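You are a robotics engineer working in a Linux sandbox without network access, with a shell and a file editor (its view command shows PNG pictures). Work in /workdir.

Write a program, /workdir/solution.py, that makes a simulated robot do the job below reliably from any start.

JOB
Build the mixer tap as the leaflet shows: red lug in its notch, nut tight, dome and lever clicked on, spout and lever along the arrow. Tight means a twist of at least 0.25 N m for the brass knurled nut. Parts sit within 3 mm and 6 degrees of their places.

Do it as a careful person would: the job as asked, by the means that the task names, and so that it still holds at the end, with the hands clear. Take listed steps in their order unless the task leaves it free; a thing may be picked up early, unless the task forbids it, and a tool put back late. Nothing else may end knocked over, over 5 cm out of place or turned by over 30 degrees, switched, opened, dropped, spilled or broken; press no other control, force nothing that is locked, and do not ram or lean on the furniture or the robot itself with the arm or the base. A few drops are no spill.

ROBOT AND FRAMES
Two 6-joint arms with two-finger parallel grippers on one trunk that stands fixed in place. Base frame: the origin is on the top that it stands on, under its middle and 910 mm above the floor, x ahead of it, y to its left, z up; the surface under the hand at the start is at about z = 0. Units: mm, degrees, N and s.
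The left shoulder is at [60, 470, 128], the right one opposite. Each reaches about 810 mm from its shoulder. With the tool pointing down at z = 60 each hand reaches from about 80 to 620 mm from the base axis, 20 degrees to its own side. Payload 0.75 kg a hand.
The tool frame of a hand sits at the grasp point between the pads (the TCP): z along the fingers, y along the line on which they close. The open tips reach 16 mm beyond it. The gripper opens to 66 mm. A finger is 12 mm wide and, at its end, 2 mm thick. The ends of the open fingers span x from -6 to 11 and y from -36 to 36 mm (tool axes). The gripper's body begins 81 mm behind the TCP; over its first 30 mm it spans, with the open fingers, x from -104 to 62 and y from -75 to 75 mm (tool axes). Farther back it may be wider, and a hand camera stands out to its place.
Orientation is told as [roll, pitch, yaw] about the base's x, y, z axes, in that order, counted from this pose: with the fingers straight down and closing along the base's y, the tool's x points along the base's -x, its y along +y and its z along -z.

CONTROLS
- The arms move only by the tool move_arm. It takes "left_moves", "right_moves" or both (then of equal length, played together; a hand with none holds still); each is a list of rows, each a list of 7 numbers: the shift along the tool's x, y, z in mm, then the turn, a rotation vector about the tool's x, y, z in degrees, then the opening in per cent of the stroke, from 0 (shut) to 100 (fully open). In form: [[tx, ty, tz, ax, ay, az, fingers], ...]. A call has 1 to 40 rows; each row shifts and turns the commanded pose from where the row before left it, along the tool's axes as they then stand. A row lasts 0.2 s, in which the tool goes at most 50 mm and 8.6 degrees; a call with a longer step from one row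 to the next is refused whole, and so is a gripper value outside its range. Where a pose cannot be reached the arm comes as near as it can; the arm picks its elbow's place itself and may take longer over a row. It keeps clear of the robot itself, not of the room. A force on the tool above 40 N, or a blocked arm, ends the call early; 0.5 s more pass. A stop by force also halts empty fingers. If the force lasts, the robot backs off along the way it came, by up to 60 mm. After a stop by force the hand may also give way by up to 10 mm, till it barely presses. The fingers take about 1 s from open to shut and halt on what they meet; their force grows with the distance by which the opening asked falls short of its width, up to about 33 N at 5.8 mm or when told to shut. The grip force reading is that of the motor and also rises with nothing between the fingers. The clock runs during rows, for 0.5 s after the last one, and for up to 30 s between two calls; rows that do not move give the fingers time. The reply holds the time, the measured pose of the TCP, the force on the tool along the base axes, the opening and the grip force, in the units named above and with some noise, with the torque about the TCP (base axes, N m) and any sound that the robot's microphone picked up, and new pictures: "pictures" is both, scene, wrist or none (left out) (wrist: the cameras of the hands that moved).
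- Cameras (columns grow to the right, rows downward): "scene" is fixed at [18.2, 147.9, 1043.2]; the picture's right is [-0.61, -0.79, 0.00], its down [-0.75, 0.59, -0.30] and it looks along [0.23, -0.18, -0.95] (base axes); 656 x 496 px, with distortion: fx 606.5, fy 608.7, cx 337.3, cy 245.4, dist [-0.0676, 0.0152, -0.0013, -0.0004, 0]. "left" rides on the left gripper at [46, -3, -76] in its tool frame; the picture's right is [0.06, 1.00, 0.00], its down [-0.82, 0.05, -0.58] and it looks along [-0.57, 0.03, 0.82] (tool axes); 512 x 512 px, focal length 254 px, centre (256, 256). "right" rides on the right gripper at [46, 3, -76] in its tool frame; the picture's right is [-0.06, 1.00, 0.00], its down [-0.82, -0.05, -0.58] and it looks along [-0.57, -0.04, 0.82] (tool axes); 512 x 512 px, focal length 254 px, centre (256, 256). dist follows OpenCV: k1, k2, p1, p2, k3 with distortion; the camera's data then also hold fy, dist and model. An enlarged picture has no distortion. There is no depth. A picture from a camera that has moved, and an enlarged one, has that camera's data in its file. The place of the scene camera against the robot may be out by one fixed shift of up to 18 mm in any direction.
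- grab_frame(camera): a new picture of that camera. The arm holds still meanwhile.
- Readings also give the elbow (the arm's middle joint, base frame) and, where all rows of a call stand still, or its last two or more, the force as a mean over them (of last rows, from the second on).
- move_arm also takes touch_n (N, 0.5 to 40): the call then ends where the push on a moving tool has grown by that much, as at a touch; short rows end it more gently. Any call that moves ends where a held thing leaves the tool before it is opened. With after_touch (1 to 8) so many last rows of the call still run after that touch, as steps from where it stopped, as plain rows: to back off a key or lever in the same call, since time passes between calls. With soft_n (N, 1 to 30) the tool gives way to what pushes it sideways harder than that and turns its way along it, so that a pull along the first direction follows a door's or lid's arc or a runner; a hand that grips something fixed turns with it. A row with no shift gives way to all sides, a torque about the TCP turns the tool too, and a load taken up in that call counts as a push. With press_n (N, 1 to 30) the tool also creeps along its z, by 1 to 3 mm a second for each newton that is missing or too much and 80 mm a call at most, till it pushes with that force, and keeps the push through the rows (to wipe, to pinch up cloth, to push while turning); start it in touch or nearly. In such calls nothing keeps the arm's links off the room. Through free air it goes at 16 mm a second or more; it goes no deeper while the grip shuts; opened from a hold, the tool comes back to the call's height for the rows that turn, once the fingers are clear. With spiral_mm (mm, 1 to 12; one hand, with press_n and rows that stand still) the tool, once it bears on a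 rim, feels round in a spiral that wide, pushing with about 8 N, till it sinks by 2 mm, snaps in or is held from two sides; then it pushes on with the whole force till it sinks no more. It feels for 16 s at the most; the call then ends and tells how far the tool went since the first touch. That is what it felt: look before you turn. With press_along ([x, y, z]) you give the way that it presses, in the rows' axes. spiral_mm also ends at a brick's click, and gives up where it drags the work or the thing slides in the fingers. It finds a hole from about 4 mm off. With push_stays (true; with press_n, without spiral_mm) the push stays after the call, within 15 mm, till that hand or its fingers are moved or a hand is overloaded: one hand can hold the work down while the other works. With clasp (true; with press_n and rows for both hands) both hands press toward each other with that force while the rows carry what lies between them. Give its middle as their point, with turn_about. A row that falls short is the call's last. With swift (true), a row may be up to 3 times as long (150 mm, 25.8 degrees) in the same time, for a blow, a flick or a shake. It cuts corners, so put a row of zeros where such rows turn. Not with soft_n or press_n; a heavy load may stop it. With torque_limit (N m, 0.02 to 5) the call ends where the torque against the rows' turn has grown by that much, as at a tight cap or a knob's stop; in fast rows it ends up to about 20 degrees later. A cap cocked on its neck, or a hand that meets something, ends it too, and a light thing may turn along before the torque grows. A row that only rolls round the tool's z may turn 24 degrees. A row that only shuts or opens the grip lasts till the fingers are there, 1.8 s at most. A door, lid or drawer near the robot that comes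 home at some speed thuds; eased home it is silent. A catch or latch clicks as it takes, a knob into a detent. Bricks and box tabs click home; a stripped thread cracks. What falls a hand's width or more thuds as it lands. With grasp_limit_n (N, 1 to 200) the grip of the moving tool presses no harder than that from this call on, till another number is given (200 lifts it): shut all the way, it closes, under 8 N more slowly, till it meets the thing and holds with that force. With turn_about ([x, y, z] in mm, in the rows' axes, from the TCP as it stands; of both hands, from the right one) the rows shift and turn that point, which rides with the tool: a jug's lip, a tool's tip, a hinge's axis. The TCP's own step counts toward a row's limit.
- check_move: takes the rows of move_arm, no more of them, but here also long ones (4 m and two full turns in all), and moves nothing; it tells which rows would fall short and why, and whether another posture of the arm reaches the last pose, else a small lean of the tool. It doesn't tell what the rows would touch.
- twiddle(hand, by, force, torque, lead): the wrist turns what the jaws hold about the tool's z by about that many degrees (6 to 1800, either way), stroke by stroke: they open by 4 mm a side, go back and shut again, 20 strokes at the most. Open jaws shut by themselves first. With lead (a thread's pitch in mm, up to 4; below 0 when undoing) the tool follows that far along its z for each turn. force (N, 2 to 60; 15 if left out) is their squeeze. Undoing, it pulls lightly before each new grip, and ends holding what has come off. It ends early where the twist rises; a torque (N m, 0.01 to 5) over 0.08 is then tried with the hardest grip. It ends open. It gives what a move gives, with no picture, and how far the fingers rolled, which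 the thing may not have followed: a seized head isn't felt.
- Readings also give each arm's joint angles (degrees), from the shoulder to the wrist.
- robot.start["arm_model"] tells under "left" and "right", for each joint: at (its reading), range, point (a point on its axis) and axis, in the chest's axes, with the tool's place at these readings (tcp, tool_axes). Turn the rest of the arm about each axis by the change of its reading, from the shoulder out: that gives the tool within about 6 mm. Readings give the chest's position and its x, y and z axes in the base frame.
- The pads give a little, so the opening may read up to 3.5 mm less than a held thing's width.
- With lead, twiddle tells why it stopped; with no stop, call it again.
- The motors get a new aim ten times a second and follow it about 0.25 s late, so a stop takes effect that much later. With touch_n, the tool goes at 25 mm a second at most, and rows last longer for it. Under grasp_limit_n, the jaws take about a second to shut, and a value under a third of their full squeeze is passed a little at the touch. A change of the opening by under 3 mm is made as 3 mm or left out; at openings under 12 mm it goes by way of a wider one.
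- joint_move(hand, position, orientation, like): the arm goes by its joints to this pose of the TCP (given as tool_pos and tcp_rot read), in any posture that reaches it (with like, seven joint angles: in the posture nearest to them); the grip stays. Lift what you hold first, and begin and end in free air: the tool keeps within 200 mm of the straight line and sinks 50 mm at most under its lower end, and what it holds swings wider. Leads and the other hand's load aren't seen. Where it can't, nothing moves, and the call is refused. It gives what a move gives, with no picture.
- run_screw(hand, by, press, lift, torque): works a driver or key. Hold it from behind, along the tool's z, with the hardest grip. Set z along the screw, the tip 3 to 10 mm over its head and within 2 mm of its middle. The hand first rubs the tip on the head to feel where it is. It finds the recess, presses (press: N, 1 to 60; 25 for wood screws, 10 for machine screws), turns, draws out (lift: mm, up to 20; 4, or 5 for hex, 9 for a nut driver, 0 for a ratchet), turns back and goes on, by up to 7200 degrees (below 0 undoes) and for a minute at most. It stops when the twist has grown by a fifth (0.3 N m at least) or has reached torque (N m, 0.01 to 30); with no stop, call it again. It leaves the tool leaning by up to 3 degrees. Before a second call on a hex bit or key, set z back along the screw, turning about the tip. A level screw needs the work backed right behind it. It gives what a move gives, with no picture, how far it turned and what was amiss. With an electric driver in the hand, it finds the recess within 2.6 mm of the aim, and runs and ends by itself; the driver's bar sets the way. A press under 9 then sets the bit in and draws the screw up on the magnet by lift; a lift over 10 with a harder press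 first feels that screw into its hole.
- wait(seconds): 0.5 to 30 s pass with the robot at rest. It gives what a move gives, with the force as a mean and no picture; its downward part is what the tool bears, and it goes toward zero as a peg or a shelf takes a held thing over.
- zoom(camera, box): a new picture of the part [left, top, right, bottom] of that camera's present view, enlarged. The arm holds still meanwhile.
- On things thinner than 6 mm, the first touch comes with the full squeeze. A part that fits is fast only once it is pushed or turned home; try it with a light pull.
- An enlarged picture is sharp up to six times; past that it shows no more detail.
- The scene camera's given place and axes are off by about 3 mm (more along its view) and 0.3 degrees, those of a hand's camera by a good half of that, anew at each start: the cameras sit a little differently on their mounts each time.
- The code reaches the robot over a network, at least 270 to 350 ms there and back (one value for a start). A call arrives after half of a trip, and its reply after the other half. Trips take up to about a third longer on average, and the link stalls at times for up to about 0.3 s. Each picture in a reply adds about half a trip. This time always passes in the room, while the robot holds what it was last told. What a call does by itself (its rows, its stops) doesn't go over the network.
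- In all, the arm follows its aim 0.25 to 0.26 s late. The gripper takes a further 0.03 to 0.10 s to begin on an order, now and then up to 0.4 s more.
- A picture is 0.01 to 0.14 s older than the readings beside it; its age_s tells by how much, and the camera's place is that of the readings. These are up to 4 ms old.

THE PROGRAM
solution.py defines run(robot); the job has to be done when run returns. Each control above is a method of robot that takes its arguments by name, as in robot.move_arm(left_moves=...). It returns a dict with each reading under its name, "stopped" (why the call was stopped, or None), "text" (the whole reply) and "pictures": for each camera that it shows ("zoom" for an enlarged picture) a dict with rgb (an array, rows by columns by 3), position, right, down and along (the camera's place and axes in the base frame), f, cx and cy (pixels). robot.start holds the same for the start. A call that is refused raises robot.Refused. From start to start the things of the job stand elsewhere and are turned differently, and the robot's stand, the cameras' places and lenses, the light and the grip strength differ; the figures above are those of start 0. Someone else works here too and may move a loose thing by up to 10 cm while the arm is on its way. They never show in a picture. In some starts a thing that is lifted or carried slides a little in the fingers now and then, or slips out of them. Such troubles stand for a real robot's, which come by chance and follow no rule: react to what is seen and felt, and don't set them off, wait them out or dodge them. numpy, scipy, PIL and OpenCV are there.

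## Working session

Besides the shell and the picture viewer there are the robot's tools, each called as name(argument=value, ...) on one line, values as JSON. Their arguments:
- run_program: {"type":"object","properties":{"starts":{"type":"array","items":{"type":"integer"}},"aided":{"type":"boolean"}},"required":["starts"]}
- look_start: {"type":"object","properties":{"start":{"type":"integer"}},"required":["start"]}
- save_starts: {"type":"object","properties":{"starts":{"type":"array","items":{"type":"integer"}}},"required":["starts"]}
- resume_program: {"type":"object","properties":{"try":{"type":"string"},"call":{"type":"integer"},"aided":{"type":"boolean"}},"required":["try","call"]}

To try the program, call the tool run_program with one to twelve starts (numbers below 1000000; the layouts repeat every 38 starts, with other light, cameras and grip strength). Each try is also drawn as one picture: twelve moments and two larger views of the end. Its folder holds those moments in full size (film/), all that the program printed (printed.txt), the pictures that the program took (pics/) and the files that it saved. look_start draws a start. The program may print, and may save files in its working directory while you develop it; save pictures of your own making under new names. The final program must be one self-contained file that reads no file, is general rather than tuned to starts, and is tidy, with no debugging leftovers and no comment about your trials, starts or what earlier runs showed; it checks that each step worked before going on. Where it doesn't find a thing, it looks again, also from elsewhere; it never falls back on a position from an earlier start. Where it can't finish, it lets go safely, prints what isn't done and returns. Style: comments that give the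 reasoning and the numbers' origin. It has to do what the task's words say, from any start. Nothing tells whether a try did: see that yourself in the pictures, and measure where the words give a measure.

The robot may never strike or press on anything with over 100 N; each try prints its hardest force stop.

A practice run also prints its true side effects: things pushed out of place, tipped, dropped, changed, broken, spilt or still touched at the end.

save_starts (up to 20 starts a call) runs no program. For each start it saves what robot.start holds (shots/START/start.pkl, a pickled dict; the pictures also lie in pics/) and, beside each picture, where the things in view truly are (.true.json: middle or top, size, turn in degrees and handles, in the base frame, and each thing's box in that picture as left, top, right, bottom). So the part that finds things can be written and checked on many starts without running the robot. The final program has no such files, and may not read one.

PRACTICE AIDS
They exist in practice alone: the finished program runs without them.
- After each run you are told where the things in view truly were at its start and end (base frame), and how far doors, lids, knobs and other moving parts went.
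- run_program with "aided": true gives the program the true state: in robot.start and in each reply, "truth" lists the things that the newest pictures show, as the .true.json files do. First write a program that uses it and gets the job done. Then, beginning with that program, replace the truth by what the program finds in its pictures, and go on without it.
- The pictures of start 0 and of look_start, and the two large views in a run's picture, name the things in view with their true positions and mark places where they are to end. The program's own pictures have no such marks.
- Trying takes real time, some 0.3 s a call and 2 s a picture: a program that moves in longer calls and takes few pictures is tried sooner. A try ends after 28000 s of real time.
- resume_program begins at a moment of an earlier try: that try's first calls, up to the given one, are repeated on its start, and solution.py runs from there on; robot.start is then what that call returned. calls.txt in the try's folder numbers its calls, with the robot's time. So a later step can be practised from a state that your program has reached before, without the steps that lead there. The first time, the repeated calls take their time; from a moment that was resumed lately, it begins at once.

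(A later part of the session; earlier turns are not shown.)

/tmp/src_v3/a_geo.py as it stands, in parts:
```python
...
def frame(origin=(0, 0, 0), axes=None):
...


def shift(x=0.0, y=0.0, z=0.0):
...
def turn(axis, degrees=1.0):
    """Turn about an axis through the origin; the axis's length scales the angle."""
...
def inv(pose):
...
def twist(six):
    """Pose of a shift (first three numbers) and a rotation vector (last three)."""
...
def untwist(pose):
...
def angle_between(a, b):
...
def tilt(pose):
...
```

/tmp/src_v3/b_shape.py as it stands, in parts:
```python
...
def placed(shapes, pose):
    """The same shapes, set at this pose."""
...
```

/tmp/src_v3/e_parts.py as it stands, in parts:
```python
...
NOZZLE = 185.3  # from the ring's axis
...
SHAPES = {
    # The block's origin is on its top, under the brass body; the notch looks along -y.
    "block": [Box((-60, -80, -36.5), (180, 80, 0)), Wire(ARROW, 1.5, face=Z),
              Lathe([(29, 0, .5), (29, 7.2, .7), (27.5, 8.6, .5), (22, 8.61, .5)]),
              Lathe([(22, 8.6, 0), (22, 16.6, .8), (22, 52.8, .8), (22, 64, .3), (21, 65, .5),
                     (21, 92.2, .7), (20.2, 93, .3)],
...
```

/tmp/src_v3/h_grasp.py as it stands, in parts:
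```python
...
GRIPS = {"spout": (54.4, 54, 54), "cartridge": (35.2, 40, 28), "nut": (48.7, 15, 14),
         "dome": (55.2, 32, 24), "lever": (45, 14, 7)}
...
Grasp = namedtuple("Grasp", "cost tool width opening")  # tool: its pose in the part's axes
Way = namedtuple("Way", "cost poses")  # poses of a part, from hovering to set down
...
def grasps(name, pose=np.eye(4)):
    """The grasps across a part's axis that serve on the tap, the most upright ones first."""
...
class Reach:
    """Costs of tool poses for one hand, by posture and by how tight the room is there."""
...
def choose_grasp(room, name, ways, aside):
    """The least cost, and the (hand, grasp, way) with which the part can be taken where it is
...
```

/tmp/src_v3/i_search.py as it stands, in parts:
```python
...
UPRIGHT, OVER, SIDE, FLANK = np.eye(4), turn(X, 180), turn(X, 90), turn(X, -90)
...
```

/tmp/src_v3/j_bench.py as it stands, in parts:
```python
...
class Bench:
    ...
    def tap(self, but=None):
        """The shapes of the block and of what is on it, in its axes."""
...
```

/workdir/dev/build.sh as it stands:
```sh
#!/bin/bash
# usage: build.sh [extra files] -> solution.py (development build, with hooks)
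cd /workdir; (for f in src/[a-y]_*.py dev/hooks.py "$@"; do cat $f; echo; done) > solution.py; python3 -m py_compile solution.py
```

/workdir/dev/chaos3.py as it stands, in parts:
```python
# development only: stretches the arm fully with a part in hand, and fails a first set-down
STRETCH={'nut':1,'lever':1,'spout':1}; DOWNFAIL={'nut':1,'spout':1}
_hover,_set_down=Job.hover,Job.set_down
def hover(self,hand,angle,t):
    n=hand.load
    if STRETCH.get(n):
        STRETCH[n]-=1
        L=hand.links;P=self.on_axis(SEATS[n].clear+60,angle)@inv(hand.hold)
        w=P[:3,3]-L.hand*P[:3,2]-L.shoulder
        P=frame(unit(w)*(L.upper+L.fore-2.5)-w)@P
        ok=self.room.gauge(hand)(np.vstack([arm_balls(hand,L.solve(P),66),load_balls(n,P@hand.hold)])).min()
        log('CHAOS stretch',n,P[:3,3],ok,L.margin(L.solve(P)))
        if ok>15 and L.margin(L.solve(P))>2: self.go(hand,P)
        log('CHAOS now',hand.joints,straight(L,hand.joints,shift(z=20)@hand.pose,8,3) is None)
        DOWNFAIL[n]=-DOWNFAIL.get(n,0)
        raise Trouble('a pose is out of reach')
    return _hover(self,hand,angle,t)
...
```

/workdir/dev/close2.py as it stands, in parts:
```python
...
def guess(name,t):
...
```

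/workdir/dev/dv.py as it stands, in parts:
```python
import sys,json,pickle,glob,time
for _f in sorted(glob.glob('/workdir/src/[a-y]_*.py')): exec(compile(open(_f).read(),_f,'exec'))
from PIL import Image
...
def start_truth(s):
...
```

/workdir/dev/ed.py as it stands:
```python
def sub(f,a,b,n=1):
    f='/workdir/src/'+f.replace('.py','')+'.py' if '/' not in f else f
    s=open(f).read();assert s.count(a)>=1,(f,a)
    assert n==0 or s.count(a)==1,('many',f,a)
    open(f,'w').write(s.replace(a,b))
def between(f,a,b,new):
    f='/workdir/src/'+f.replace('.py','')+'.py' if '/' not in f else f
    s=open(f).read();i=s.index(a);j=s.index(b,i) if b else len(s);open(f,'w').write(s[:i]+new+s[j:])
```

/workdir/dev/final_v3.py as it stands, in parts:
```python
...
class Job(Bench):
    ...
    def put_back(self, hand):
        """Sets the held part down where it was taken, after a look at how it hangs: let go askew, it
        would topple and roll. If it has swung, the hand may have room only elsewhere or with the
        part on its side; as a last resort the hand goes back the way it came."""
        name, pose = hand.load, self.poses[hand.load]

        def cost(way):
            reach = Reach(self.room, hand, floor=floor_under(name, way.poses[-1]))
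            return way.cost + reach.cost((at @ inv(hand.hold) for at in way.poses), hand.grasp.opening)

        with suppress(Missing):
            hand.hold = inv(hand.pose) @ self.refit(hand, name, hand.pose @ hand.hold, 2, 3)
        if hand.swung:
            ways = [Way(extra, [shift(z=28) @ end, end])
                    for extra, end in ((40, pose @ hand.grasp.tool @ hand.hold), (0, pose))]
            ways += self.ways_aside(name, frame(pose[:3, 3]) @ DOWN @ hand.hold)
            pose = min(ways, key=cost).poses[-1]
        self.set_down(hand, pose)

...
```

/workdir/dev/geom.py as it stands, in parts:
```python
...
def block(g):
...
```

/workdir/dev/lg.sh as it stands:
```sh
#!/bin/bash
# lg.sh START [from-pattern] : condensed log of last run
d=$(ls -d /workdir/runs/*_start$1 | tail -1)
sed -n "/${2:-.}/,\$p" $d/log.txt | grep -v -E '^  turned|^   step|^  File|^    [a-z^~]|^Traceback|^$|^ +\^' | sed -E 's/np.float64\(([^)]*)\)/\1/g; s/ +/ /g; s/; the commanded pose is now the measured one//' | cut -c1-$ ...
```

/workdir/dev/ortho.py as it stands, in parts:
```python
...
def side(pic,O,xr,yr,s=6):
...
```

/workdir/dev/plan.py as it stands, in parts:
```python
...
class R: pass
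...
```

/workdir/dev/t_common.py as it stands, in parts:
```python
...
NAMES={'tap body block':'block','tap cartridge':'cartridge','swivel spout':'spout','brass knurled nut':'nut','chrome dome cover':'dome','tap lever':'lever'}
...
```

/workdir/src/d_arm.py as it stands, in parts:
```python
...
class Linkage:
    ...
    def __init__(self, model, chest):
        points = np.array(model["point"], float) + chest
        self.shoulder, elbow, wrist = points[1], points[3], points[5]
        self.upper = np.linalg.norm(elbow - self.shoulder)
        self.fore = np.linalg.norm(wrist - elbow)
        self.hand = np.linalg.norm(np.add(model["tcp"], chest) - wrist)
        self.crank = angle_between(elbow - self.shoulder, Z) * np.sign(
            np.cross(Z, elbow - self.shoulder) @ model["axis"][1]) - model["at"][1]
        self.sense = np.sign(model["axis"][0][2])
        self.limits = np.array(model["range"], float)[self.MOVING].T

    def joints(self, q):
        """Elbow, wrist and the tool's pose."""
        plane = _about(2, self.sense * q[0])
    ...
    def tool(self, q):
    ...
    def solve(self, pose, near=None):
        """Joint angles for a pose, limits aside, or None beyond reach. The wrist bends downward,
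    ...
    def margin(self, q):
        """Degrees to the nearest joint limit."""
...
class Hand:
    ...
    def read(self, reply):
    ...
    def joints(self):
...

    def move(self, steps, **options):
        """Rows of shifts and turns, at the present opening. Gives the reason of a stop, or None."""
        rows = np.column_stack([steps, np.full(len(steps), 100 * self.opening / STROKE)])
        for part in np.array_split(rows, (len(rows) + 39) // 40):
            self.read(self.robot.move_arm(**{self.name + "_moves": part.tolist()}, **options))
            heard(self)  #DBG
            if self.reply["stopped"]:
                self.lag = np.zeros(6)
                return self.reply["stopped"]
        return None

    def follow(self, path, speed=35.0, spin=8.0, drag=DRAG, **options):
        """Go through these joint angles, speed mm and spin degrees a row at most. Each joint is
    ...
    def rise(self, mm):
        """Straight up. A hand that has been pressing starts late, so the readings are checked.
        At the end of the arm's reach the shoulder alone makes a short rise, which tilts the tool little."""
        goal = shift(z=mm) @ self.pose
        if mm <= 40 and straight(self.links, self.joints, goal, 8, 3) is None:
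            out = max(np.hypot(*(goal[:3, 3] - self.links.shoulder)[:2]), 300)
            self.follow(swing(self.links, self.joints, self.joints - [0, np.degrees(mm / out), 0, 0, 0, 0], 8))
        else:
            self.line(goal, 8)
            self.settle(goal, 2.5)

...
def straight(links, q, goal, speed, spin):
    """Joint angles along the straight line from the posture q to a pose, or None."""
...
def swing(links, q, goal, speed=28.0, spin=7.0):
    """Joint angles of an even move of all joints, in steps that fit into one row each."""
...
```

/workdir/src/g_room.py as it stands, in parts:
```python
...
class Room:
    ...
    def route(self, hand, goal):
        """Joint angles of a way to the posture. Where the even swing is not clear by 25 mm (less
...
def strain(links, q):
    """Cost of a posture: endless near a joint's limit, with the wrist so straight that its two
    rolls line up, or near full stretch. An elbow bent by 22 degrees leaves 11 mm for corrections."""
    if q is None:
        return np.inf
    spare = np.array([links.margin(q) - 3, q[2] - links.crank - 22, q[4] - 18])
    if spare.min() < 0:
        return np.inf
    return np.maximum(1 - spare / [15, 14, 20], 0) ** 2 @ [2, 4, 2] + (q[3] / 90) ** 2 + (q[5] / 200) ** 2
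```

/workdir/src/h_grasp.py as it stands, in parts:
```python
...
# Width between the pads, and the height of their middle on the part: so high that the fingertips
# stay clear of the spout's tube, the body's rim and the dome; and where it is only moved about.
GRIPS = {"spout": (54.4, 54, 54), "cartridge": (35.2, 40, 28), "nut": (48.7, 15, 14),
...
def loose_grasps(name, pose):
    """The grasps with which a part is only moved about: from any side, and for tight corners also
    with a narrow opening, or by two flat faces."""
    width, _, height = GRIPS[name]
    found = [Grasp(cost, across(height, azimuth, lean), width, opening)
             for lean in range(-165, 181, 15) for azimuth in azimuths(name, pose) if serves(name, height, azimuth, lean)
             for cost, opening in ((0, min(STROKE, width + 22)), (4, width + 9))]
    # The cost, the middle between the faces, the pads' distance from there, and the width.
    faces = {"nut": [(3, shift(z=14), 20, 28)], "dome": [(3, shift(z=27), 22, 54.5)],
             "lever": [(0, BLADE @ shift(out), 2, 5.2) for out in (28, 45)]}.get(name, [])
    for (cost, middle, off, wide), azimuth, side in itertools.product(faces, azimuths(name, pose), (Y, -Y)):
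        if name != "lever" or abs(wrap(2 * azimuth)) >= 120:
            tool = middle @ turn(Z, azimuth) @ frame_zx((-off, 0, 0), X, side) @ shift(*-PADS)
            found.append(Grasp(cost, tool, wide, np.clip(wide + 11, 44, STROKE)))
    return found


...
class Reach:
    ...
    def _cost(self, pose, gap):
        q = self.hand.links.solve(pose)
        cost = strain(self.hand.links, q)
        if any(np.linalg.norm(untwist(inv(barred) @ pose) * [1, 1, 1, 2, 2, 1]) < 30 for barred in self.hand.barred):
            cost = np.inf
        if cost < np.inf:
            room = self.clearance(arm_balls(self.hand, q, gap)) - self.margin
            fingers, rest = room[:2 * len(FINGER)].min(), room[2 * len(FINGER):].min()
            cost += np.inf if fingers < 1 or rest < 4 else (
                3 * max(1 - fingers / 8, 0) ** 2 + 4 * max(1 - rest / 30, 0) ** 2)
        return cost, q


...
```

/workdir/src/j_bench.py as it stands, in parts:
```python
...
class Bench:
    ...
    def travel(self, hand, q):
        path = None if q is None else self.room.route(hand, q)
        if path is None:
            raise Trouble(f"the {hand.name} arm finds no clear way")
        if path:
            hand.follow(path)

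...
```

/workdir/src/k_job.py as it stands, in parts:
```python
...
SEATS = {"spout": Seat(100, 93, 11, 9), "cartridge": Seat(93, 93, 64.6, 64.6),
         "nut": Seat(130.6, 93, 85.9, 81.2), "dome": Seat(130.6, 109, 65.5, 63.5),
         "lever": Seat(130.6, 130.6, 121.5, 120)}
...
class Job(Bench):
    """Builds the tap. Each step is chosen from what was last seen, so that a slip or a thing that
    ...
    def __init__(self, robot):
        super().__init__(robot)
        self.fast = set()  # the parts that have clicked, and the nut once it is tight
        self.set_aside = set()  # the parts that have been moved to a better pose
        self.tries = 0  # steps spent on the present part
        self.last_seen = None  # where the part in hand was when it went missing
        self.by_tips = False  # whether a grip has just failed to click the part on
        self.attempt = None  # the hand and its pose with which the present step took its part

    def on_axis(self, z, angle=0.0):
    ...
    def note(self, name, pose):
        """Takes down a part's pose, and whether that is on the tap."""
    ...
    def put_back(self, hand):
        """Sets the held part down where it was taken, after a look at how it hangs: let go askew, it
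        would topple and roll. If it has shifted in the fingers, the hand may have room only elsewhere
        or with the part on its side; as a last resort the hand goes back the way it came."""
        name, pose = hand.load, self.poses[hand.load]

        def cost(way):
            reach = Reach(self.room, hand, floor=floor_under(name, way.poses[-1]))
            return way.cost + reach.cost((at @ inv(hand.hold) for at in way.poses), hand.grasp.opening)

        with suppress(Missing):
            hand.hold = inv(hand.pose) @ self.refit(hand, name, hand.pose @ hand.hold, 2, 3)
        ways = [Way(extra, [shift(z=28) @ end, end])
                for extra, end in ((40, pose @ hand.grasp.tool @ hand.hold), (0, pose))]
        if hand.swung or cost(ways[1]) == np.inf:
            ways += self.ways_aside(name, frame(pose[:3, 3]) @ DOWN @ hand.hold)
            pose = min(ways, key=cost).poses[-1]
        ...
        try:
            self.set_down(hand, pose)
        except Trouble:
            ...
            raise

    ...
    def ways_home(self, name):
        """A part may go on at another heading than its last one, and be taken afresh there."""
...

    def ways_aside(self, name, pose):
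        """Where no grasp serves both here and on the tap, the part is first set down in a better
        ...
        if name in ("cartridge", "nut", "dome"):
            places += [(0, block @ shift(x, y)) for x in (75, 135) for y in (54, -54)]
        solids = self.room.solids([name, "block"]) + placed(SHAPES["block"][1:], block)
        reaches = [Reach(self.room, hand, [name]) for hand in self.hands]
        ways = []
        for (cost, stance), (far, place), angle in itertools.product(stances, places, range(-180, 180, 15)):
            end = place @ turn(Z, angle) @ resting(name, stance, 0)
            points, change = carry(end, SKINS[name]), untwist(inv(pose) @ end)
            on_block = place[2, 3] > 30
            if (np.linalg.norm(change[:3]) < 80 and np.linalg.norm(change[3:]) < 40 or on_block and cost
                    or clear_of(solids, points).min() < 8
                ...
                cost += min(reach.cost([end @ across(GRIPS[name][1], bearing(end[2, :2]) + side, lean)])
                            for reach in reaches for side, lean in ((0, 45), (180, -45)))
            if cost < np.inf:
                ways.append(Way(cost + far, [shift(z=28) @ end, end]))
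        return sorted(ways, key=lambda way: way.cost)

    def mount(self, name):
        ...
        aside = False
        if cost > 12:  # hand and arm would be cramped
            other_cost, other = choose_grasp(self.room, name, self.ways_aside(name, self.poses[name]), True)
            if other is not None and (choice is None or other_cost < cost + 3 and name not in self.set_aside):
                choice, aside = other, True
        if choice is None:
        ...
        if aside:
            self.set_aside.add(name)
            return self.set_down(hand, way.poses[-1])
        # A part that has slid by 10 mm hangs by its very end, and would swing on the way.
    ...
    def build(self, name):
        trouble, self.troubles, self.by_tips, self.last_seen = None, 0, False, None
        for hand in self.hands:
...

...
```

```bash
cd /workdir; for s in 118 154 124 141; do echo "#$s"; W=125 dev/lg.sh $s '===== spout' | grep -E '^TROUBLE|^choose|CHAOS|put back|^nudge'; done
```

```text
#118
choose spout 5.25 ('right', 19.4, 'lean', 77, 'way', 0)
CHAOS stretch spout [343.94 96.08 471.96] 182.59 19.63
CHAOS now [54.1 35.57 17.34 37.31 59.5 83.43] True
TROUBLE Trouble('a pose is out of reach')
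CHAOS set-down fails
 DOWNFAIL[hand.load]=0;log('CHAOS set-down fails');raise Trouble('no clear way (chaos)')
TROUBLE Trouble('no clear way (chaos)')
put back spout inf inf 8.05 72 [ 380.39 -225. 36.13] 90.0 lean 8.06
choose spout 5.86 ('right', 19.4, 'lean', 81, 'way', 0)
choose cartridge 1.89 ('left', 35.2, 'lean', 25, 'way', 0)
choose nut 2.07 ('left', 48.7, 'lean', 25, 'way', 0)
CHAOS stretch nut [287.12 -75.42 277.1 ] 59.61 19.63
CHAOS now [67.3 41.24 20.32 0.49 93.38 -6.23] True
TROUBLE Trouble('a pose is out of reach')
CHAOS set-down fails
 DOWNFAIL[hand.load]=0;log('CHAOS set-down fails');raise Trouble('no clear way (chaos)')
TROUBLE Trouble('no clear way (chaos)')
put back nut inf inf 1.92 285 [214.52 -22.53 67.53] 0.96 lean 25.35
choose nut 1.25 ('right', 48.7, 'lean', 20, 'way', 0)
choose dome 2.71 ('left', 55.2, 'lean', 32, 'way', 0)
choose lever 8.86 ('left', 45, 'lean', 45, 'way', 0)
CHAOS stretch lever [286.61 -83.72 280.1 ] 64.38 19.63
CHAOS now [ 80.84 47.97 16.51 -42.01 93.67 -124.46] True
TROUBLE Trouble('a pose is out of reach')
put back lever inf inf 25.43 419 [224.09 397.92 24.77] 46.65 lean 0.0
choose lever inf None
choose lever aside inf None
nudge lever 26.19 ('left', 'lean', 20, array([77.94, 45. ]))
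choose lever inf None
choose lever aside inf None
nudge lever 25.31 ('left', 'lean', 0, array([46.98, 17.1 ]))
choose lever inf None
choose lever aside inf None
nudge lever 25.01 ('left', 'lean', 0, array([43.3, 25. ]))
choose lever inf None
choose lever aside inf None
nudge lever 25.01 ('left', 'lean', 0, array([17.1 , 46.98]))
choose lever inf None
choose lever aside inf None
nudge lever 25.0 ('left', 'lean', 0, array([ 0., 50.]))
choose lever inf None
choose lever aside inf None
nudge lever 25.0 ('left', 'lean', 0, array([ 17.1 , -46.98]))
choose lever inf None
choose lever aside inf None
nudge lever 25.01 ('left', 'lean', 0, array([32.14, 38.3 ]))
choose lever inf None
choose lever aside inf None
nudge lever 25.0 ('left', 'lean', 0, array([-8.68, 49.24]))
choose lever inf None
choose lever aside inf None
nudge lever 25.02 ('left', 'lean', 0, array([-32.14, 38.3 ]))
choose lever inf None
choose lever aside inf None
nudge lever 25.01 ('left', 'lean', 0, array([ 32.14, -38.3 ]))
choose lever inf None
choose lever aside inf None
nudge lever 25.04 ('left', 'lean', 0, array([ 8.68, 49.24]))
choose lever inf None
choose lever aside inf None
nudge lever 25.01 ('left', 'lean', 0, array([-25. , 43.3]))
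choose lever inf None
choose lever aside inf None
nudge lever 25.02 ('left', 'lean', 0, array([ 17.1 , -46.98]))
choose lever inf None
choose lever aside inf None
nudge lever 25.06 ('left', 'lean', 0, array([ 17.1 , -46.98]))
choose lever inf None
choose lever aside inf None
nudge lever 25.04 ('left', 'lean', 0, array([ 38.3 , -32.14]))
choose lever inf None
choose lever aside inf None
nudge lever 25.06 ('left', 'lean', 0, array([ 38.3 , -32.14]))
choose lever inf None
choose lever aside inf None
nudge lever 25.06 ('left', 'lean', 0, array([38.3 , 32.14]))
choose lever inf None
choose lever aside inf None
nudge lever 25.0 ('left', 'lean', 0, array([-17.1 , -46.98]))
choose lever inf None
choose lever aside inf None
nudge lever 25.04 ('left', 'lean', 0, array([-25. , 43.3]))
choose lever inf None
choose lever aside inf None
nudge lever 25.11 ('left', 'lean', 0, array([-8.68, 49.24]))
choose lever inf None
choose lever aside inf None
nudge lever 25.1 ('left', 'lean', 0, array([ 17.1 , -46.98]))
choose lever inf None
choose lever aside inf None
nudge lever 25.14 ('left', 'lean', 0, array([32.14, 38.3 ]))
choose lever inf None
choose lever aside inf None
nudge lever 25.01 ('left', 'lean', 0, array([-38.3 , 32.14]))
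choose lever inf None
choose lever aside inf None
nudge lever 25.02 ('left', 'lean', 0, array([-38.3 , 32.14]))
choose lever inf None
choose lever aside inf None
nudge lever 25.03 ('left', 'lean', 0, array([-38.3 , 32.14]))
choose lever inf None
choose lever aside inf None
nudge lever 25.09 ('left', 'lean', 0, array([-32.14, 38.3 ]))
choose lever inf None
choose lever aside inf None
nudge lever 25.0 ('left', 'lean', 0, array([ 38.3 , -32.14]))
#154
choose spout 5.28 ('right', 19.4, 'lean', 73, 'way', 0)
CHAOS stretch spout [334.71 125.61 375.53] 85.32 11.28
CHAOS now [ 78.99 46.75 16.93 -56.39 67.03 161.15] True
TROUBLE Trouble('a pose is out of reach')
CHAOS set-down fails
 DOWNFAIL[hand.load]=0;log('CHAOS set-down fails');raise Trouble('no clear way (chaos)')
TROUBLE Trouble('no clear way (chaos)')
put back spout inf inf 8.33 42 [ 333.65 -334.76 35.45] 90.0 lean 16.85
choose spout 4.16 ('right', 19.4, 'lean', 73, 'way', 0)
choose cartridge 3.16 ('left', 35.2, 'lean', 35, 'way', 0)
choose nut 5.22 ('left', 48.7, 'lean', 35, 'way', 0)
CHAOS stretch nut [357.91 -86.75 276.48] 61.48 19.64
CHAOS now [61.39 43.52 20.2 1.82 81.93 -3.69] True
TROUBLE Trouble('a pose is out of reach')
CHAOS set-down fails
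 DOWNFAIL[hand.load]=0;log('CHAOS set-down fails');raise Trouble('no clear way (chaos)')
TROUBLE Trouble('no clear way (chaos)')
put back nut inf inf 1.35 239 [353.87 2.09 65.66] 0.25 lean 34.89
choose nut 3.95 ('left', 48.7, 'lean', 35, 'way', 0)
choose dome 4.87 ('left', 55.2, 'lean', 45, 'way', 0)
choose lever inf None
choose lever aside inf None
nudge lever 25.02 ('left', 'lean', 0, array([-32.14, 38.3 ]))
choose lever inf None
choose lever aside inf None
nudge lever 25.0 ('left', 'lean', 0, array([-43.3, 25. ]))
choose lever inf None
choose lever aside inf None
nudge lever 25.0 ('left', 'lean', 0, array([-43.3, 25. ]))
choose lever inf None
choose lever aside inf None
nudge lever 25.0 ('left', 'lean', 0, array([-46.98, -17.1 ]))
choose lever inf None
choose lever aside inf None
nudge lever 25.0 ('left', 'lean', 0, array([ 17.1 , -46.98]))
choose lever inf None
choose lever aside inf None
nudge lever 25.0 ('left', 'lean', 0, array([-46.98, -17.1 ]))
choose lever inf None
choose lever aside inf None
nudge lever 25.0 ('left', 'lean', 0, array([49.24, 8.68]))
choose lever inf None
choose lever aside inf None
nudge lever 25.02 ('left', 'lean', 0, array([-32.14, 38.3 ]))
choose lever 10.48 ('left', 45, 'lean', 32, 'way', 0)
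CHAOS stretch lever [357.47 -75.48 266.45] 53.61 8.38
CHAOS now [ 63.86 45.11 17.96 -8.5 86.42 -166.62] True
TROUBLE Trouble('a pose is out of reach')
choose lever inf None
choose lever aside inf None
nudge lever 25.03 ('left', 'lean', 0, array([-32.14, -38.3 ]))
choose lever inf None
choose lever aside inf None
nudge lever 25.03 ('left', 'lean', 0, array([ 32.14, -38.3 ]))
choose lever inf None
choose lever aside inf None
nudge lever 25.02 ('left', 'lean', 0, array([ 8.68, 49.24]))
choose lever inf None
choose lever aside inf None
nudge lever 25.04 ('left', 'lean', 0, array([ 8.68, 49.24]))
choose lever 9.65 ('left', 45, 'lean', 45, 'way', 0)
TROUBLE Trouble('the robot keeps its arm from going there')
choose lever 9.68 ('left', 45, 'lean', 32, 'way', 0)
#124
choose spout 5.62 ('right', 19.4, 'lean', 77, 'way', 0)
CHAOS stretch spout [300.27 -22.94 294.3 ] 60.4 7.06
CHAOS now [ 81.75 55.08 17.76 -83.34 118.85 -168.76] True
TROUBLE Trouble('a pose is out of reach')
CHAOS set-down fails
 DOWNFAIL[hand.load]=0;log('CHAOS set-down fails');raise Trouble('no clear way (chaos)')
TROUBLE Trouble('no clear way (chaos)')
TROUBLE Trouble('the robot keeps its arm from going there')
put back spout inf inf 8.15 44 [ 104.46 -143.78 36.17] 90.0 lean 14.88
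choose spout 4.29 ('right', 19.4, 'lean', 77, 'way', 0)
choose cartridge 1.14 ('right', 35.2, 'lean', 16, 'way', 0)
choose nut 3.59 ('left', 48.7, 'lean', 35, 'way', 0)
CHAOS stretch nut [ 260.16 -127.51 275.46] 61.62 19.64
CHAOS now [71.15 43.35 20.69 1.89 82.04 -3.91] True
TROUBLE Trouble('a pose is out of reach')
CHAOS set-down fails
 DOWNFAIL[hand.load]=0;log('CHAOS set-down fails');raise Trouble('no clear way (chaos)')
TROUBLE Trouble('no clear way (chaos)')
put back nut inf inf 1.12 335 [253.59 -37.89 64.96] 0.63 lean 34.99
choose nut 2.05 ('right', 48.7, 'lean', 20, 'way', 0)
choose nut 0.0 ('right', 48.7, 'lean', 0, 'way', 0)
choose nut 0.0 ('right', 48.7, 'lean', 0, 'way', 0)
choose dome 2.75 ('right', 55.2, 'lean', 25, 'way', 0)
choose lever 11.12 ('left', 45, 'lean', 45, 'way', 0)
CHAOS stretch lever [ 268.41 -138.61 277.71] 67.4 19.64
CHAOS now [ 62.62 43.84 24.96 29.87 76.83 138.37] True
TROUBLE Trouble('a pose is out of reach')
put back lever 46.81 inf 25.02 525 [377.73 348.61 24.68] 45.97 lean 0.0
choose lever inf None
choose lever aside inf None
nudge lever 25.0 ('left', 'lean', 0, array([-46.98, -17.1 ]))
choose lever 8.96 ('left', 45, 'lean', 45, 'way', 0)
#141
choose spout 8.9 ('right', 19.4, 'lean', 86, 'way', 0)
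CHAOS stretch spout [358.74 138.11 465.18] 180.24 19.65
CHAOS now [57.27 42.07 14.53 35.38 44.74 85.43] True
TROUBLE Trouble('a pose is out of reach')
put back spout 42.09 inf 8.05 132 [ 325.36 -341.67 35.71] 90.0 lean 4.65
CHAOS set-down fails
 DOWNFAIL[hand.load]=0;log('CHAOS set-down fails');raise Trouble('no clear way (chaos)')
TROUBLE Trouble('no clear way (chaos)')
put back spout 42.09 inf 8.1 132 [ 319.01 -503.19 35.69] 90.0 lean 4.64
choose spout 8.37 ('right', 19.4, 'lean', 86, 'way', 0)
choose cartridge 10.41 ('left', 35.2, 'lean', 32, 'way', 3.5)
TROUBLE Trouble('the robot keeps its arm from going there')
choose cartridge 10.41 ('left', 35.2, 'lean', 45, 'way', 3.3)
TROUBLE Trouble('the robot keeps its arm from going there')
choose cartridge 12.57 ('left', 35.2, 'lean', 55, 'way', 3.3)
choose cartridge aside 5.99 ('left', 35.2, 'lean', 60, 'way', 0)
TROUBLE Trouble('the robot keeps its arm from going there')
choose cartridge 12.98 ('left', 35.2, 'lean', 55, 'way', 3.3)
choose cartridge aside 7.45 ('left', 35.2, 'lean', 60, 'way', 0)
TROUBLE Trouble('the robot keeps its arm from going there')
choose cartridge 17.41 ('left', 35.2, 'lean', 78, 'way', 3.2)
choose cartridge aside 10.35 ('left', 35.2, 'lean', 90, 'way', 9.5)
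choose cartridge 10.33 ('left', 35.2, 'lean', 45, 'way', 3.3)
choose cartridge 0.01 ('right', 35.2, 'lean', 0, 'way', 0)
choose nut 1.94 ('left', 48.7, 'lean', 25, 'way', 0)
CHAOS stretch nut [296.86 -71.28 274.35] 62.53 19.63
CHAOS now [65.19 42.78 18.34 3.57 95.12 -6.68] True
TROUBLE Trouble('a pose is out of reach')
CHAOS set-down fails
 DOWNFAIL[hand.load]=0;log('CHAOS set-down fails');raise Trouble('no clear way (chaos)')
TROUBLE Trouble('no clear way (chaos)')
put back nut inf inf 1.39 285 [219.03 -20.69 64.65] 0.49 lean 25.09
choose nut 1.12 ('right', 48.7, 'lean', 10, 'way', 0)
choose dome 2.16 ('right', 55.2, 'lean', 25, 'way', 0)
choose lever 9.05 ('left', 45, 'lean', 45, 'way', 0)
CHAOS stretch lever [296.79 -85.78 277.69] 69.63 19.63
CHAOS now [ 80.25 47.69 16.61 -42.74 92.43 -123.88] True
TROUBLE Trouble('a pose is out of reach')
put back lever inf inf 25.0 495 [309.68 243.65 25.21] 48.27 lean 0.0
TROUBLE Trouble('stopped in row 30 (left hand): the arm was blocked')
put back lever inf inf 25.03 495 [312.38 251.97 24.79] 46.64 lean 0.0
TROUBLE Trouble('stopped in row 19 (left hand): the arm was blocked')
TROUBLE Trouble('the robot keeps its arm from going there')
put back lever inf inf 25.11 494 [318.35 257.07 24.8 ] 46.52 lean 0.0
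TROUBLE Trouble('stopped in row 20 (left hand): the arm was blocked')
put back lever inf inf 25.2 494 [324.28 228.58 24.43] 45.33 lean 0.0
TROUBLE Trouble('stopped in row 25 (left hand): the arm was blocked')
put back lever inf inf 25.24 494 [327.44 259.93 24.2 ] 44.85 lean 0.0
TROUBLE Trouble('the robot keeps its arm from going there')
put back lever inf inf 25.34 494 [332.93 228.97 24.16] 44.75 lean 0.0
TROUBLE Trouble('stopped in row 18 (left hand): the arm was blocked')
TROUBLE Trouble('the robot keeps its arm from going there')
put back lever inf inf 25.41 494 [334.67 256.92 24.32] 45.04 lean 0.0
TROUBLE Trouble('stopped in row 40 (left hand): the arm was blocked')
put back lever inf inf 25.53 494 [338.51 234.66 24.42] 45.36 lean 0.0
TROUBLE Trouble('stopped in row 23 (left hand): the arm was blocked')
put back lever inf inf 25.62 494 [340.9 250.57 24.18] 44.84 lean 0.0
TROUBLE Trouble('stopped in row 24 (left hand): the arm was blocked')
put back lever inf inf 26.6 494 [361.43 172.06 23.98] 43.91 lean 0.0
TROUBLE Trouble('stopped in row 30 (left hand): the arm was blocked')
put back lever inf inf 26.6 494 [247.4 185.1 24.67] 46.12 lean 0.0
TROUBLE Trouble('stopped in row 18 (left hand): the arm was blocked')
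put back lever inf inf 26.6 494 [221.21 240.92 24.61] 45.92 lean 0.0
TROUBLE Trouble('the robot keeps its arm from going there')
put back lever inf inf 26.6 494 [397.2 218. 24.61] 45.96 lean 0.0
TROUBLE Trouble('the robot keeps its arm from going there')
put back lever inf inf 26.6 494 [302.24 155.32 24.59] 45.96 lean 0.0
TROUBLE Trouble('the robot keeps its arm from going there')
put back lever inf inf 26.61 494 [304.69 162.9 24.51] 45.78 lean 0.0
TROUBLE Trouble('the robot keeps its arm from going there')
put back lever inf inf 26.62 494 [397.67 225.93 24.43] 45.49 lean 0.0
TROUBLE Trouble('the robot keeps its arm from going there')
put back lever inf inf 26.62 494 [220.4 233.11 24.42] 45.48 lean 0.0
TROUBLE Trouble('stopped in row 21 (left hand): the arm was blocked')
TROUBLE Trouble('the robot keeps its arm from going there')
put back lever inf inf 26.62 494 [246.43 177.15 24.52] 45.79 lean 0.0
TROUBLE Trouble('stopped in row 18 (left hand): the arm was blocked')
put back lever inf inf 26.62 494 [362.95 163.43 24.48] 45.73 lean 0.0
TROUBLE Trouble('stopped in row 14 (left hand): the arm was blocked')
put back lever inf inf 26.63 494 [364.3 179.43 24.36] 45.13 lean 0.0
TROUBLE Trouble('the robot keeps its arm from going there')
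put back lever inf inf 26.63 494 [251.73 192.24 24.4 ] 45.28 lean 0.0
TROUBLE Trouble('stopped in row 19 (left hand): the arm was blocked')
TROUBLE Trouble('the robot keeps its arm from going there')
put back lever inf inf 26.64 494 [226.35 249.19 24.06] 44.12 lean 0.0
TROUBLE Trouble('stopped in row 22 (left hand): the arm was blocked')
put back lever inf inf 26.64 494 [400.42 210.58 24.11] 44.26 lean 0.0
TROUBLE Trouble('stopped in row 28 (left hand): the arm was blocked (hand on something outside)')
put back lever inf inf 26.64 494 [303.47 147.59 24.27] 44.91 lean 0.0
TROUBLE Trouble('stopped in row 26 (left hand): the arm was blocked')
put back lever inf inf 26.68 494 [311.37 169.72 24.02] 44.08 lean 0.0
put back lever inf inf 26.68 494 [402.59 233.64 24.02] 44.09 lean 0.0
put back lever inf inf 26.68 494 [223.97 226.23 24.1 ] 44.24 lean 0.0
put back lever inf inf 26.69 494 [249.91 169.87 24.49] 45.75 lean 0.0
put back lever inf inf 26.69 494 [368.17 157.28 24.48] 45.66 lean 0.0
put back lever inf inf 26.7 494 [370.67 184.61 24.31] 45.02 lean 0.0
```

```bash
cd /workdir; W=230 dev/lg.sh 141 'CHAOS stretch lever' | grep -v -E '^ refit|^ wide|^Trouble|raise' | head -16; python3 - <<'EOF'
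exec(open('/workdir/dev/dv.py').read())
L=[];f=open('/workdir/runs/055_start141/pics.pkl','rb')
while True:
    try: L.append(pickle.load(f))
    except EOFError: break
L=[x for x in L if 'lever' in x[0]]
for t,d,it in L[:14]: print(t,d['pose'][:3,3],d['pose'][:3,2],d['pose'][:3,0])
EOF
```

```text
CHAOS stretch lever [296.79 -85.78 277.69] 69.63 19.63
CHAOS now [ 80.25 47.69 16.61 -42.74 92.43 -123.88] True
<run_path>.Trouble: a pose is out of reach
TROUBLE Trouble('a pose is out of reach')
put back lever inf inf 25.0 495 [309.68 243.65 25.21] 48.27 lean 0.0
 !! t=1171.2 gap=43.7 F=[ 5.3 -5.8 1.6] T=[-0.04 -0.07 -0.03] stopped in row 30 (left hand): the arm was blocked []
<run_path>.Trouble: stopped in row 30 (left hand): the arm was blocked
TROUBLE Trouble('stopped in row 30 (left hand): the arm was blocked')
put back lever inf inf 25.03 495 [312.38 251.97 24.79] 46.64 lean 0.0
 !! t=1181.0 gap=43.7 F=[ 6.3 -6.1 2.4] T=[-0.05 -0.1 0. ] stopped in row 19 (left hand): the arm was blocked []
<run_path>.Trouble: stopped in row 19 (left hand): the arm was blocked
TROUBLE Trouble('stopped in row 19 (left hand): the arm was blocked')
 !! t=1182.2 gap=43.7 F=[-3.6 2.2 -5.5] T=[0.04 0.07 0.01] None ['left hand out of reach, approached as far as the arm can: row 2 (row 2: joint 5 at its end (1 is at the shoulder); short by 4.0 mm and 1.0 degrees)']
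<run_path>.Trouble: the robot keeps its arm from going there
TROUBLE Trouble('the robot keeps its arm from going there')
put back lever inf inf 25.11 494 [318.35 257.07 24.8 ] 46.52 lean 0.0
insp lever [341.42 320.47 209.5 ] [ 0.05 -0.78 -0.62] [ 1.    0.07 -0.01]
insp lever [268.9  198.31 211.2 ] [ 0.72  0.33 -0.62] [-0.41  0.91  0.  ]
refit lever [359.5  219.56 144.83] [-0.16  0.1  -0.98] [0.08 0.99 0.09]
refit lever [332.38 227.01 135.89] [-0.19  0.07 -0.98] [0.09 0.99 0.06]
refit lever [269.81 -73.83 385.85] [ 0.2  -0.11 -0.97] [-0.19 -0.98  0.07]
refit lever [431.99 131.65 163.36] [ 0.19 -0.21 -0.96] [ 0.71  0.71 -0.02]
refit lever [448.67 153.85 213.93] [ 0.13 -0.38 -0.91] [ 0.87  0.48 -0.08]
refit lever [490.89 176.09 198.11] [-0.21 -0.44 -0.87] [ 0.98 -0.06 -0.21]
refit lever [425.16  60.26 152.53] [ 0.23  0.57 -0.79] [-0.64  0.7   0.32]
refit lever [424.67  60.67 174.86] [ 0.25  0.55 -0.8 ] [-0.65  0.7   0.28]
refit lever [445.04  54.32 198.11] [ 0.06  0.67 -0.74] [-0.92  0.32  0.21]
refit lever [542.35 157.54 137.74] [-0.73 -0.07 -0.67] [ 0.35 -0.89 -0.29]
refit lever [482.47  66.53 197.08] [-0.25  0.68 -0.69] [-0.97 -0.21  0.14]
refit lever [541.91 125.85 138.26] [-0.76  0.22 -0.61] [-0.16 -0.97 -0.16]
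```

View /workdir/runs/055_start141/film/11_1525s.png

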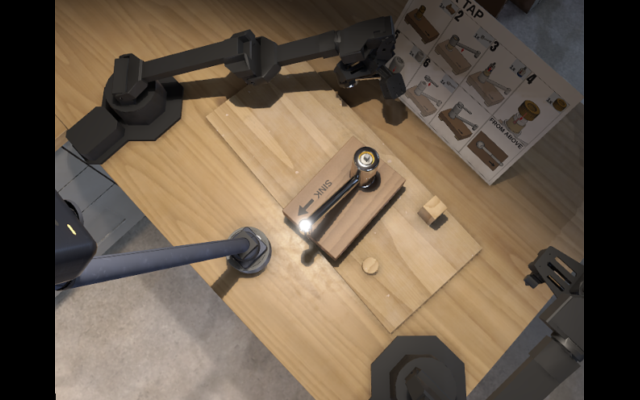

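```bash
cd /workdir; python3 - <<'EOF'
exec(open('/workdir/dev/ed.py').read())
sub('d_arm','''        self.limits = np.array(model["range"], float)[self.MOVING].T
''','''        self.limits = np.array(model["range"], float)[self.MOVING].T
        # 6 mm short of full stretch. An elbow that passes through straight cannot bend on that side.
        self.limits[0, 2] = self.crank + 16
''')
sub('d_arm','''        At the end of the arm's reach the shoulder alone makes a short rise, which tilts the tool little."""
        goal = shift(z=mm) @ self.pose
        if mm <= 40 and straight(self.links, self.joints, goal, 8, 3) is None:
            out = max(np.hypot(*(goal[:3, 3] - self.links.shoulder)[:2]), 300)
            self.follow(swing(self.links, self.joints, self.joints - [0, np.degrees(mm / out), 0, 0, 0, 0], 8))
''','''        At the end of the arm's reach the shoulder makes a short rise, and the elbow bends a little."""
        goal = shift(z=mm) @ self.pose
        if mm <= 40 and straight(self.links, self.joints, goal, 8, 3) is None:
            lift = np.degrees(mm / max(np.hypot(*(goal[:3, 3] - self.links.shoulder)[:2]), 300))
            bend = max(self.links.crank + 22 - self.joints[2], 0)
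            self.follow(swing(self.links, self.joints, self.joints + [0, -lift - bend / 2, bend, 0, 0, 0], 8))
''')
sub('d_arm','''    def move(self, steps, **options):''','''    def shuns(self, pose):
        """Whether this pose is close to one that has failed."""
        return any(np.linalg.norm(untwist(inv(barred) @ pose) * [1, 1, 1, 2, 2, 1]) < 30 for barred in self.barred)

    def move(self, steps, **options):''')
sub('h_grasp','''        cost = strain(self.hand.links, q)
        if any(np.linalg.norm(untwist(inv(barred) @ pose) * [1, 1, 1, 2, 2, 1]) < 30 for barred in self.hand.barred):
            cost = np.inf
''','''        cost = np.inf if self.hand.shuns(pose) else strain(self.hand.links, q)
''')
sub('g_room','''rolls line up, or near full stretch. An elbow bent by 22 degrees leaves 11 mm for corrections."""''','''rolls line up, or near full stretch: an elbow bent by 22 degrees leaves 5 mm for corrections."""''')
sub('j_bench','''path = None if q is None else self.room.route(hand, q)''','''path = None if hand.links.margin(q) < 0 else self.room.route(hand, q)''')
sub('h_grasp','''    width, _, height = GRIPS[name]
    found = [Grasp(cost, across''','''    width, height = GRIPS[name][0], GRIPS[name][1 if tilt(pose) < 45 else 2]
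    found = [Grasp(cost, across''')
sub('h_grasp','''and the dome; and where it is only moved about.''','''and the dome; and where it has fallen over.''')
# put_back
sub('k_job','''        ways = [Way(extra, [shift(z=28) @ end, end])
                for extra, end in ((40, pose @ hand.grasp.tool @ hand.hold), (0, pose))]
        if hand.swung or cost(ways[1]) == np.inf:
''','''        if hand.swung or hand.shuns(pose @ inv(hand.hold)):
            ways = [Way(extra, [shift(z=28) @ end, end])
                    for extra, end in ((40, pose @ hand.grasp.tool @ hand.hold), (0, pose))]
''')
sub('k_job','''If it has shifted in the fingers, the hand may have room only elsewhere
        or with the part on its side; as a last resort the hand goes back the way it came."""''','''If it has swung, the hand may have room only elsewhere or with the
        part on its side; as a last resort the hand goes back the way it came."""''')
# hand-over
sub('k_job','''            places += [(0, block @ shift(x, y)) for x in (75, 135) for y in (54, -54)]
        solids = self.room.solids([name, "block"]) + placed(SHAPES["block"][1:], block)
        reaches = [Reach(self.room, hand, [name]) for hand in self.hands]
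''','''            places += [(0, block @ shift(x, y)) for x in (75, 135) for y in (54, -54)]
        solids = self.room.solids([name, "block"]) + placed(SHAPES["block"][1:], block)
        reaches = [Reach(self.room, hand, [name]) for hand in self.hands]
        onward = []
        if name == "lever":  # its heading on the tap leaves few grasps, so it may have to change hands
            onward = [option for reach in reaches for option in self.lever_grasps(reach)]
            places += [(2, frame(middle + share * (block[:3, 3] - middle) * [1, 1, 0] + aside * X))
                       for share in (0.55, 0.7) for aside in (-70, 0, 70)]
''')
sub('k_job','''                            for reach in reaches for side, lean in ((0, 45), (180, -45)))
''','''                            for reach in reaches for side, lean in ((0, 45), (180, -45)))
            elif onward and stance is UPRIGHT:
                cost += min(20, *(later + reach.cost([end @ tool]) for later, reach, tool in onward))
''')
sub('k_job','''    def ways_aside(self, name, pose):''','''    def lever_grasps(self, reach):
        """The ten grasps with which this hand best puts the lever on, each as (cost, reach, tool)."""
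        there, way = Reach(self.room, reach.hand, ["lever"], at_tap=True), self.ways_home("lever")[0]
        return sorted(((grasp.cost + there.cost(at @ grasp.tool for at in way.poses), reach, grasp.tool)
                       for grasp in grasps("lever")), key=lambda option: option[0])[:10]

    def ways_aside(self, name, pose):''')
sub('k_job','''        if cost > 12:  # hand and arm would be cramped
            other_cost, other = choose_grasp(self.room, name, self.ways_aside(name, self.poses[name]), True)
            if other is not None and (choice is None or other_cost < cost + 3 and name not in self.set_aside):
''','''        # Over 12, hand and arm would be cramped. A lever that stands can change hands at less cost.
        stands = name == "lever" and tilt(self.poses[name]) < 45
        if cost > (6 if stands else 12):
            other_cost, other = choose_grasp(self.room, name, self.ways_aside(name, self.poses[name]), True)
            if other is not None and (choice is None or other_cost < cost + 3 and self.asides < 1 + stands):
''')
sub('k_job','''            self.set_aside.add(name)
''','''            self.asides += 1
''')
sub('k_job','''        self.set_aside = set()  # the parts that have been moved to a better pose
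''','''        self.asides = 0  # how often the present part has been moved to a better pose
''')
sub('k_job','''trouble, self.troubles, self.by_tips, self.last_seen = None, 0, False, None''','''trouble, self.troubles, self.asides, self.by_tips, self.last_seen = None, 0, 0, False, None''')
EOF
cat > dev/plan6.py <<'EOF'
exec(open('/workdir/dev/plan.py').read().split('for s in')[0])
def bend(h,P): return h.links.solve(P)[2]-h.links.crank
rng=np.random.default_rng(int(sys.argv[1]));NOISE=float(sys.argv[2])
for s in (list(map(int,sys.argv[3:])) or range(38)):
    r=R();r.start=pickle.load(open(f'/workdir/shots/{s}/start.pkl','rb'));T={NAMES.get(k,k):v for k,v in start_truth(s).items()}
    j=Job(r);res=[];t0=time.time()
    for n in T:
        if n!='board': j.poses[n+"'s room"*(n=='leaflet')]=guess(n,T[n])[0]@twist(rng.normal(size=6)*NOISE*([2,2,1,.3,.3,1] if n in('block','leaflet') else 1.5))
    j.poses['post']=frame((*T['board']['centre'][:2],9))@turn(Z,T['board']['yaw'])@shift(202,103) if 'board' in T else shift(392,-212,9)
    if T['spout']['tilt']<20: j.poses['post']=j.poses['spout']@shift(NOZZLE)
    for n in SEATS:
        if n in T:
            tag=''
            for k in range(4):
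                cc,c=choose_grasp(j.room,n,j.ways_home(n),False)
                st=n=='lever' and tilt(j.poses[n])<45
                if cc>(6 if st else 12):
                    oc,o=choose_grasp(j.room,n,j.ways_aside(n,j.poses[n]),True)
                    if o is not None and (c is None or oc<cc+3 and k<1+st):
                        j.poses[n]=o[2].poses[-1];tag+=' A(%.0f>%.0f %s l%.0f w%.0f %s)'%(cc,oc,o[0].name[0],angle_between(o[1].tool[:3,2],-Z),o[1].width,j.poses[n][:2,3].round());continue
                break
            if c is None: res.append(n[:3]+tag+' NONE')
            else:
                b=min(bend(c[0],P@c[1].tool) for P in [j.poses[n],*c[2].poses])
                if b<28 or tag or cc>5.5 and n!='spout': res.append('%s%s %s c%.0f b%.0f l%.0f'%(n[:3],tag,c[0].name[0],cc,b,angle_between(c[1].tool[:3,2],-Z)))
        j.note(n,j.on_axis(SEATS[n].home))
    if res: print(s,'%.0fs'%(time.time()-t0),' | '.join(res),flush=True)
EOF
(timeout 560 python3 dev/plan6.py 1 1 > /tmp/p5a.txt 2>&1 &); timeout 560 python3 dev/plan6.py 0 0 > /tmp/p5b.txt 2>&1; sleep 20; cat /tmp/p5b.txt; echo ---- noisy; cat /tmp/p5a.txt
```

```text
2 11s nut l c6 b27 l32 | lev A(12>7 l l0 w45 [398. 246.]) A(7>7 l l0 w45 [369. 250.]) l c7 b28 l32
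4 6s lev A(9>6 l l15 w45 [166.  80.]) r c2 b40 l0
5 3s car A(inf>13 l l120 w35 [213. 313.]) l c9 b43 l32
7 2s car A(16>8 l l60 w35 [311. -14.]) l c0 b46 l8
10 5s nut l c7 b25 l32 | lev A(11>5 l l0 w45 [192.  64.]) r c2 b44 l0
12 1s car l c6 b51 l32
22 2s car A(12>5 l l60 w35 [258. 100.]) l c1 b59 l8
27 5s car l c11 b41 l32 | lev A(9>6 l l0 w45 [208.  80.]) r c2 b35 l0
28 1s car l c10 b37 l45
29 1s car l c10 b42 l45
32 2s car A(18>12 l l75 w35 [152. 159.]) l c7 b28 l32
33 6s lev A(8>6 l l0 w45 [195.  71.]) r c2 b42 l0
---- noisy
2 8s lev A(11>7 l l0 w45 [389. 245.]) A(6>7 l l0 w45 [352. 292.]) l c6 b29 l32
4 6s lev A(9>6 l l15 w45 [167.  80.]) r c2 b40 l0
5 3s car A(inf>12 l l120 w35 [214. 313.]) l c9 b45 l32
7 2s car A(16>7 l l60 w35 [312. -15.]) l c0 b45 l8
10 6s nut l c6 b33 l35 | lev A(11>5 l l0 w45 [192.  65.]) r c2 b44 l0
12 1s car l c7 b52 l32
14 1s spo NONE
22 1s car l c11 b97 l45
27 6s car l c12 b40 l32 | lev A(8>5 l l0 w45 [207.  80.]) r c2 b35 l0
28 1s car l c11 b35 l45
29 1s car l c10 b36 l32
32 2s car A(16>12 l l75 w35 [149. 155.]) l c7 b28 l32
33 9s lev A(inf>5 l l0 w45 [197.  71.]) r c2 b41 l0
```

```bash
cd /workdir; python3 - <<'EOF'
exec(open('/workdir/dev/ed.py').read())
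sub('k_job','''        # Over 12, hand and arm would be cramped. A lever that stands can change hands at less cost.
''','''        # Over 12, hand and arm would be cramped. A standing lever easily changes hands, and the cost
        # of that includes its way onto the tap.
''')
sub('k_job','''            if other is not None and (choice is None or other_cost < cost + 3 and self.asides < 1 + stands):
''','''            better = other_cost < cost - 1 if stands else other_cost < cost + 3 and name not in self.set_aside
            if other is not None and (choice is None or better):
''')
sub('k_job','''            self.asides += 1
''','''            self.set_aside.add(name)
''')
sub('k_job','''        self.asides = 0  # how often the present part has been moved to a better pose
''','''        self.set_aside = set()  # the parts that have been moved to a better pose
''')
sub('k_job','''trouble, self.troubles, self.asides, self.by_tips, self.last_seen = None, 0, 0, False, None''','''trouble, self.troubles, self.by_tips, self.last_seen = None, 0, False, None''')
sub('/workdir/dev/plan6.py','oc<cc+3 and k<1+st','(oc<cc-1 if st else oc<cc+3 and not k)')
EOF
cat > /tmp/sp.py <<'EOF'
src=open('/workdir/dev/dv.py').read().replace('/workdir/src/',__import__('sys').argv[1]+'/')
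exec(open('/workdir/dev/plan.py').read().split('for s in')[0].replace("open('/workdir/dev/dv.py').read()","src"))
out=[]
for s in (14,2,20,31):
  rng=np.random.default_rng(s);row=[]
  for it in range(10):
    r=R();r.start=pickle.load(open(f'/workdir/shots/{s}/start.pkl','rb'));T={NAMES.get(k,k):v for k,v in start_truth(s).items()}
    j=Job(r)
    for n in T:
        if n!='board': j.poses[n+"'s room"*(n=='leaflet')]=guess(n,T[n])[0]@twist(rng.normal(size=6)*([2,2,1,.3,.3,1] if n in('block','leaflet') else 1.5))
    j.poses['post']=frame((*T['board']['centre'][:2],9))@turn(Z,T['board']['yaw'])@shift(202,103) if 'board' in T else shift(392,-212,9)
    if T['spout']['tilt']<20: j.poses['post']=j.poses['spout']@shift(NOZZLE)
    row.append('%.0f'%choose_grasp(j.room,'spout',j.ways_home('spout'),False)[0])
  print(s,round(T['spout']['tilt']),*row)
EOF
(python3 /tmp/sp.py /tmp/src_v3 > /tmp/a.txt &) ; python3 /tmp/sp.py /workdir/src; sleep 3; echo v3; cat /tmp/a.txt; for d in $(ls -d runs/*_start{14,52,90} 2>/dev/null); do grep -h -m1 "^choose spout" $d/log.txt 2>/dev/null; done
```

```text
14 90 8 7 7 11 9 8 9 8 8 9
2 90 7 6 6 6 5 10 7 7 6 6
20 90 9 9 inf 7 9 8 8 7 8 11
31 0 4 4 4 4 4 4 4 4 4 4
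v3
14 90 8 7 7 11 9 8 9 8 8 9
2 90 7 6 6 6 5 10 7 7 6 6
20 90 9 9 inf 7 9 8 8 7 8 11
31 0 4 4 4 4 3 4 3 3 3 4
choose spout  8.76 ('right', 19.4, 'lean', 86, 'way', 0)
choose spout  7.87 ('right', 19.4, 'lean', 86, 'way', 0)
choose spout  7.21 ('right', 19.4, 'lean', 86, 'way', 0)
choose spout  7.04 ('right', 19.4, 'lean', 86, 'way', 0)
choose spout  7.15 ('right', 19.4, 'lean', 86, 'way', 0)
```

```bash
cd /workdir; sed -i "s/L.fore-2.5/L.fore-6.6/; s/L.margin(L.solve(P))>2/L.margin(L.solve(P))>0/; s/STRETCH={'nut':1,'lever':1,'spout':1}; DOWNFAIL={'nut':1,'spout':1}/STRETCH={'nut':1,'lever':1,'dome':1}; DOWNFAIL={'lever':1}/" dev/chaos3.py; dev/build.sh dev/chaos3.py; echo $((156%38)) $((192%38)) $((179%38)) $((147%38))
```

```text
4 2 27 33
```

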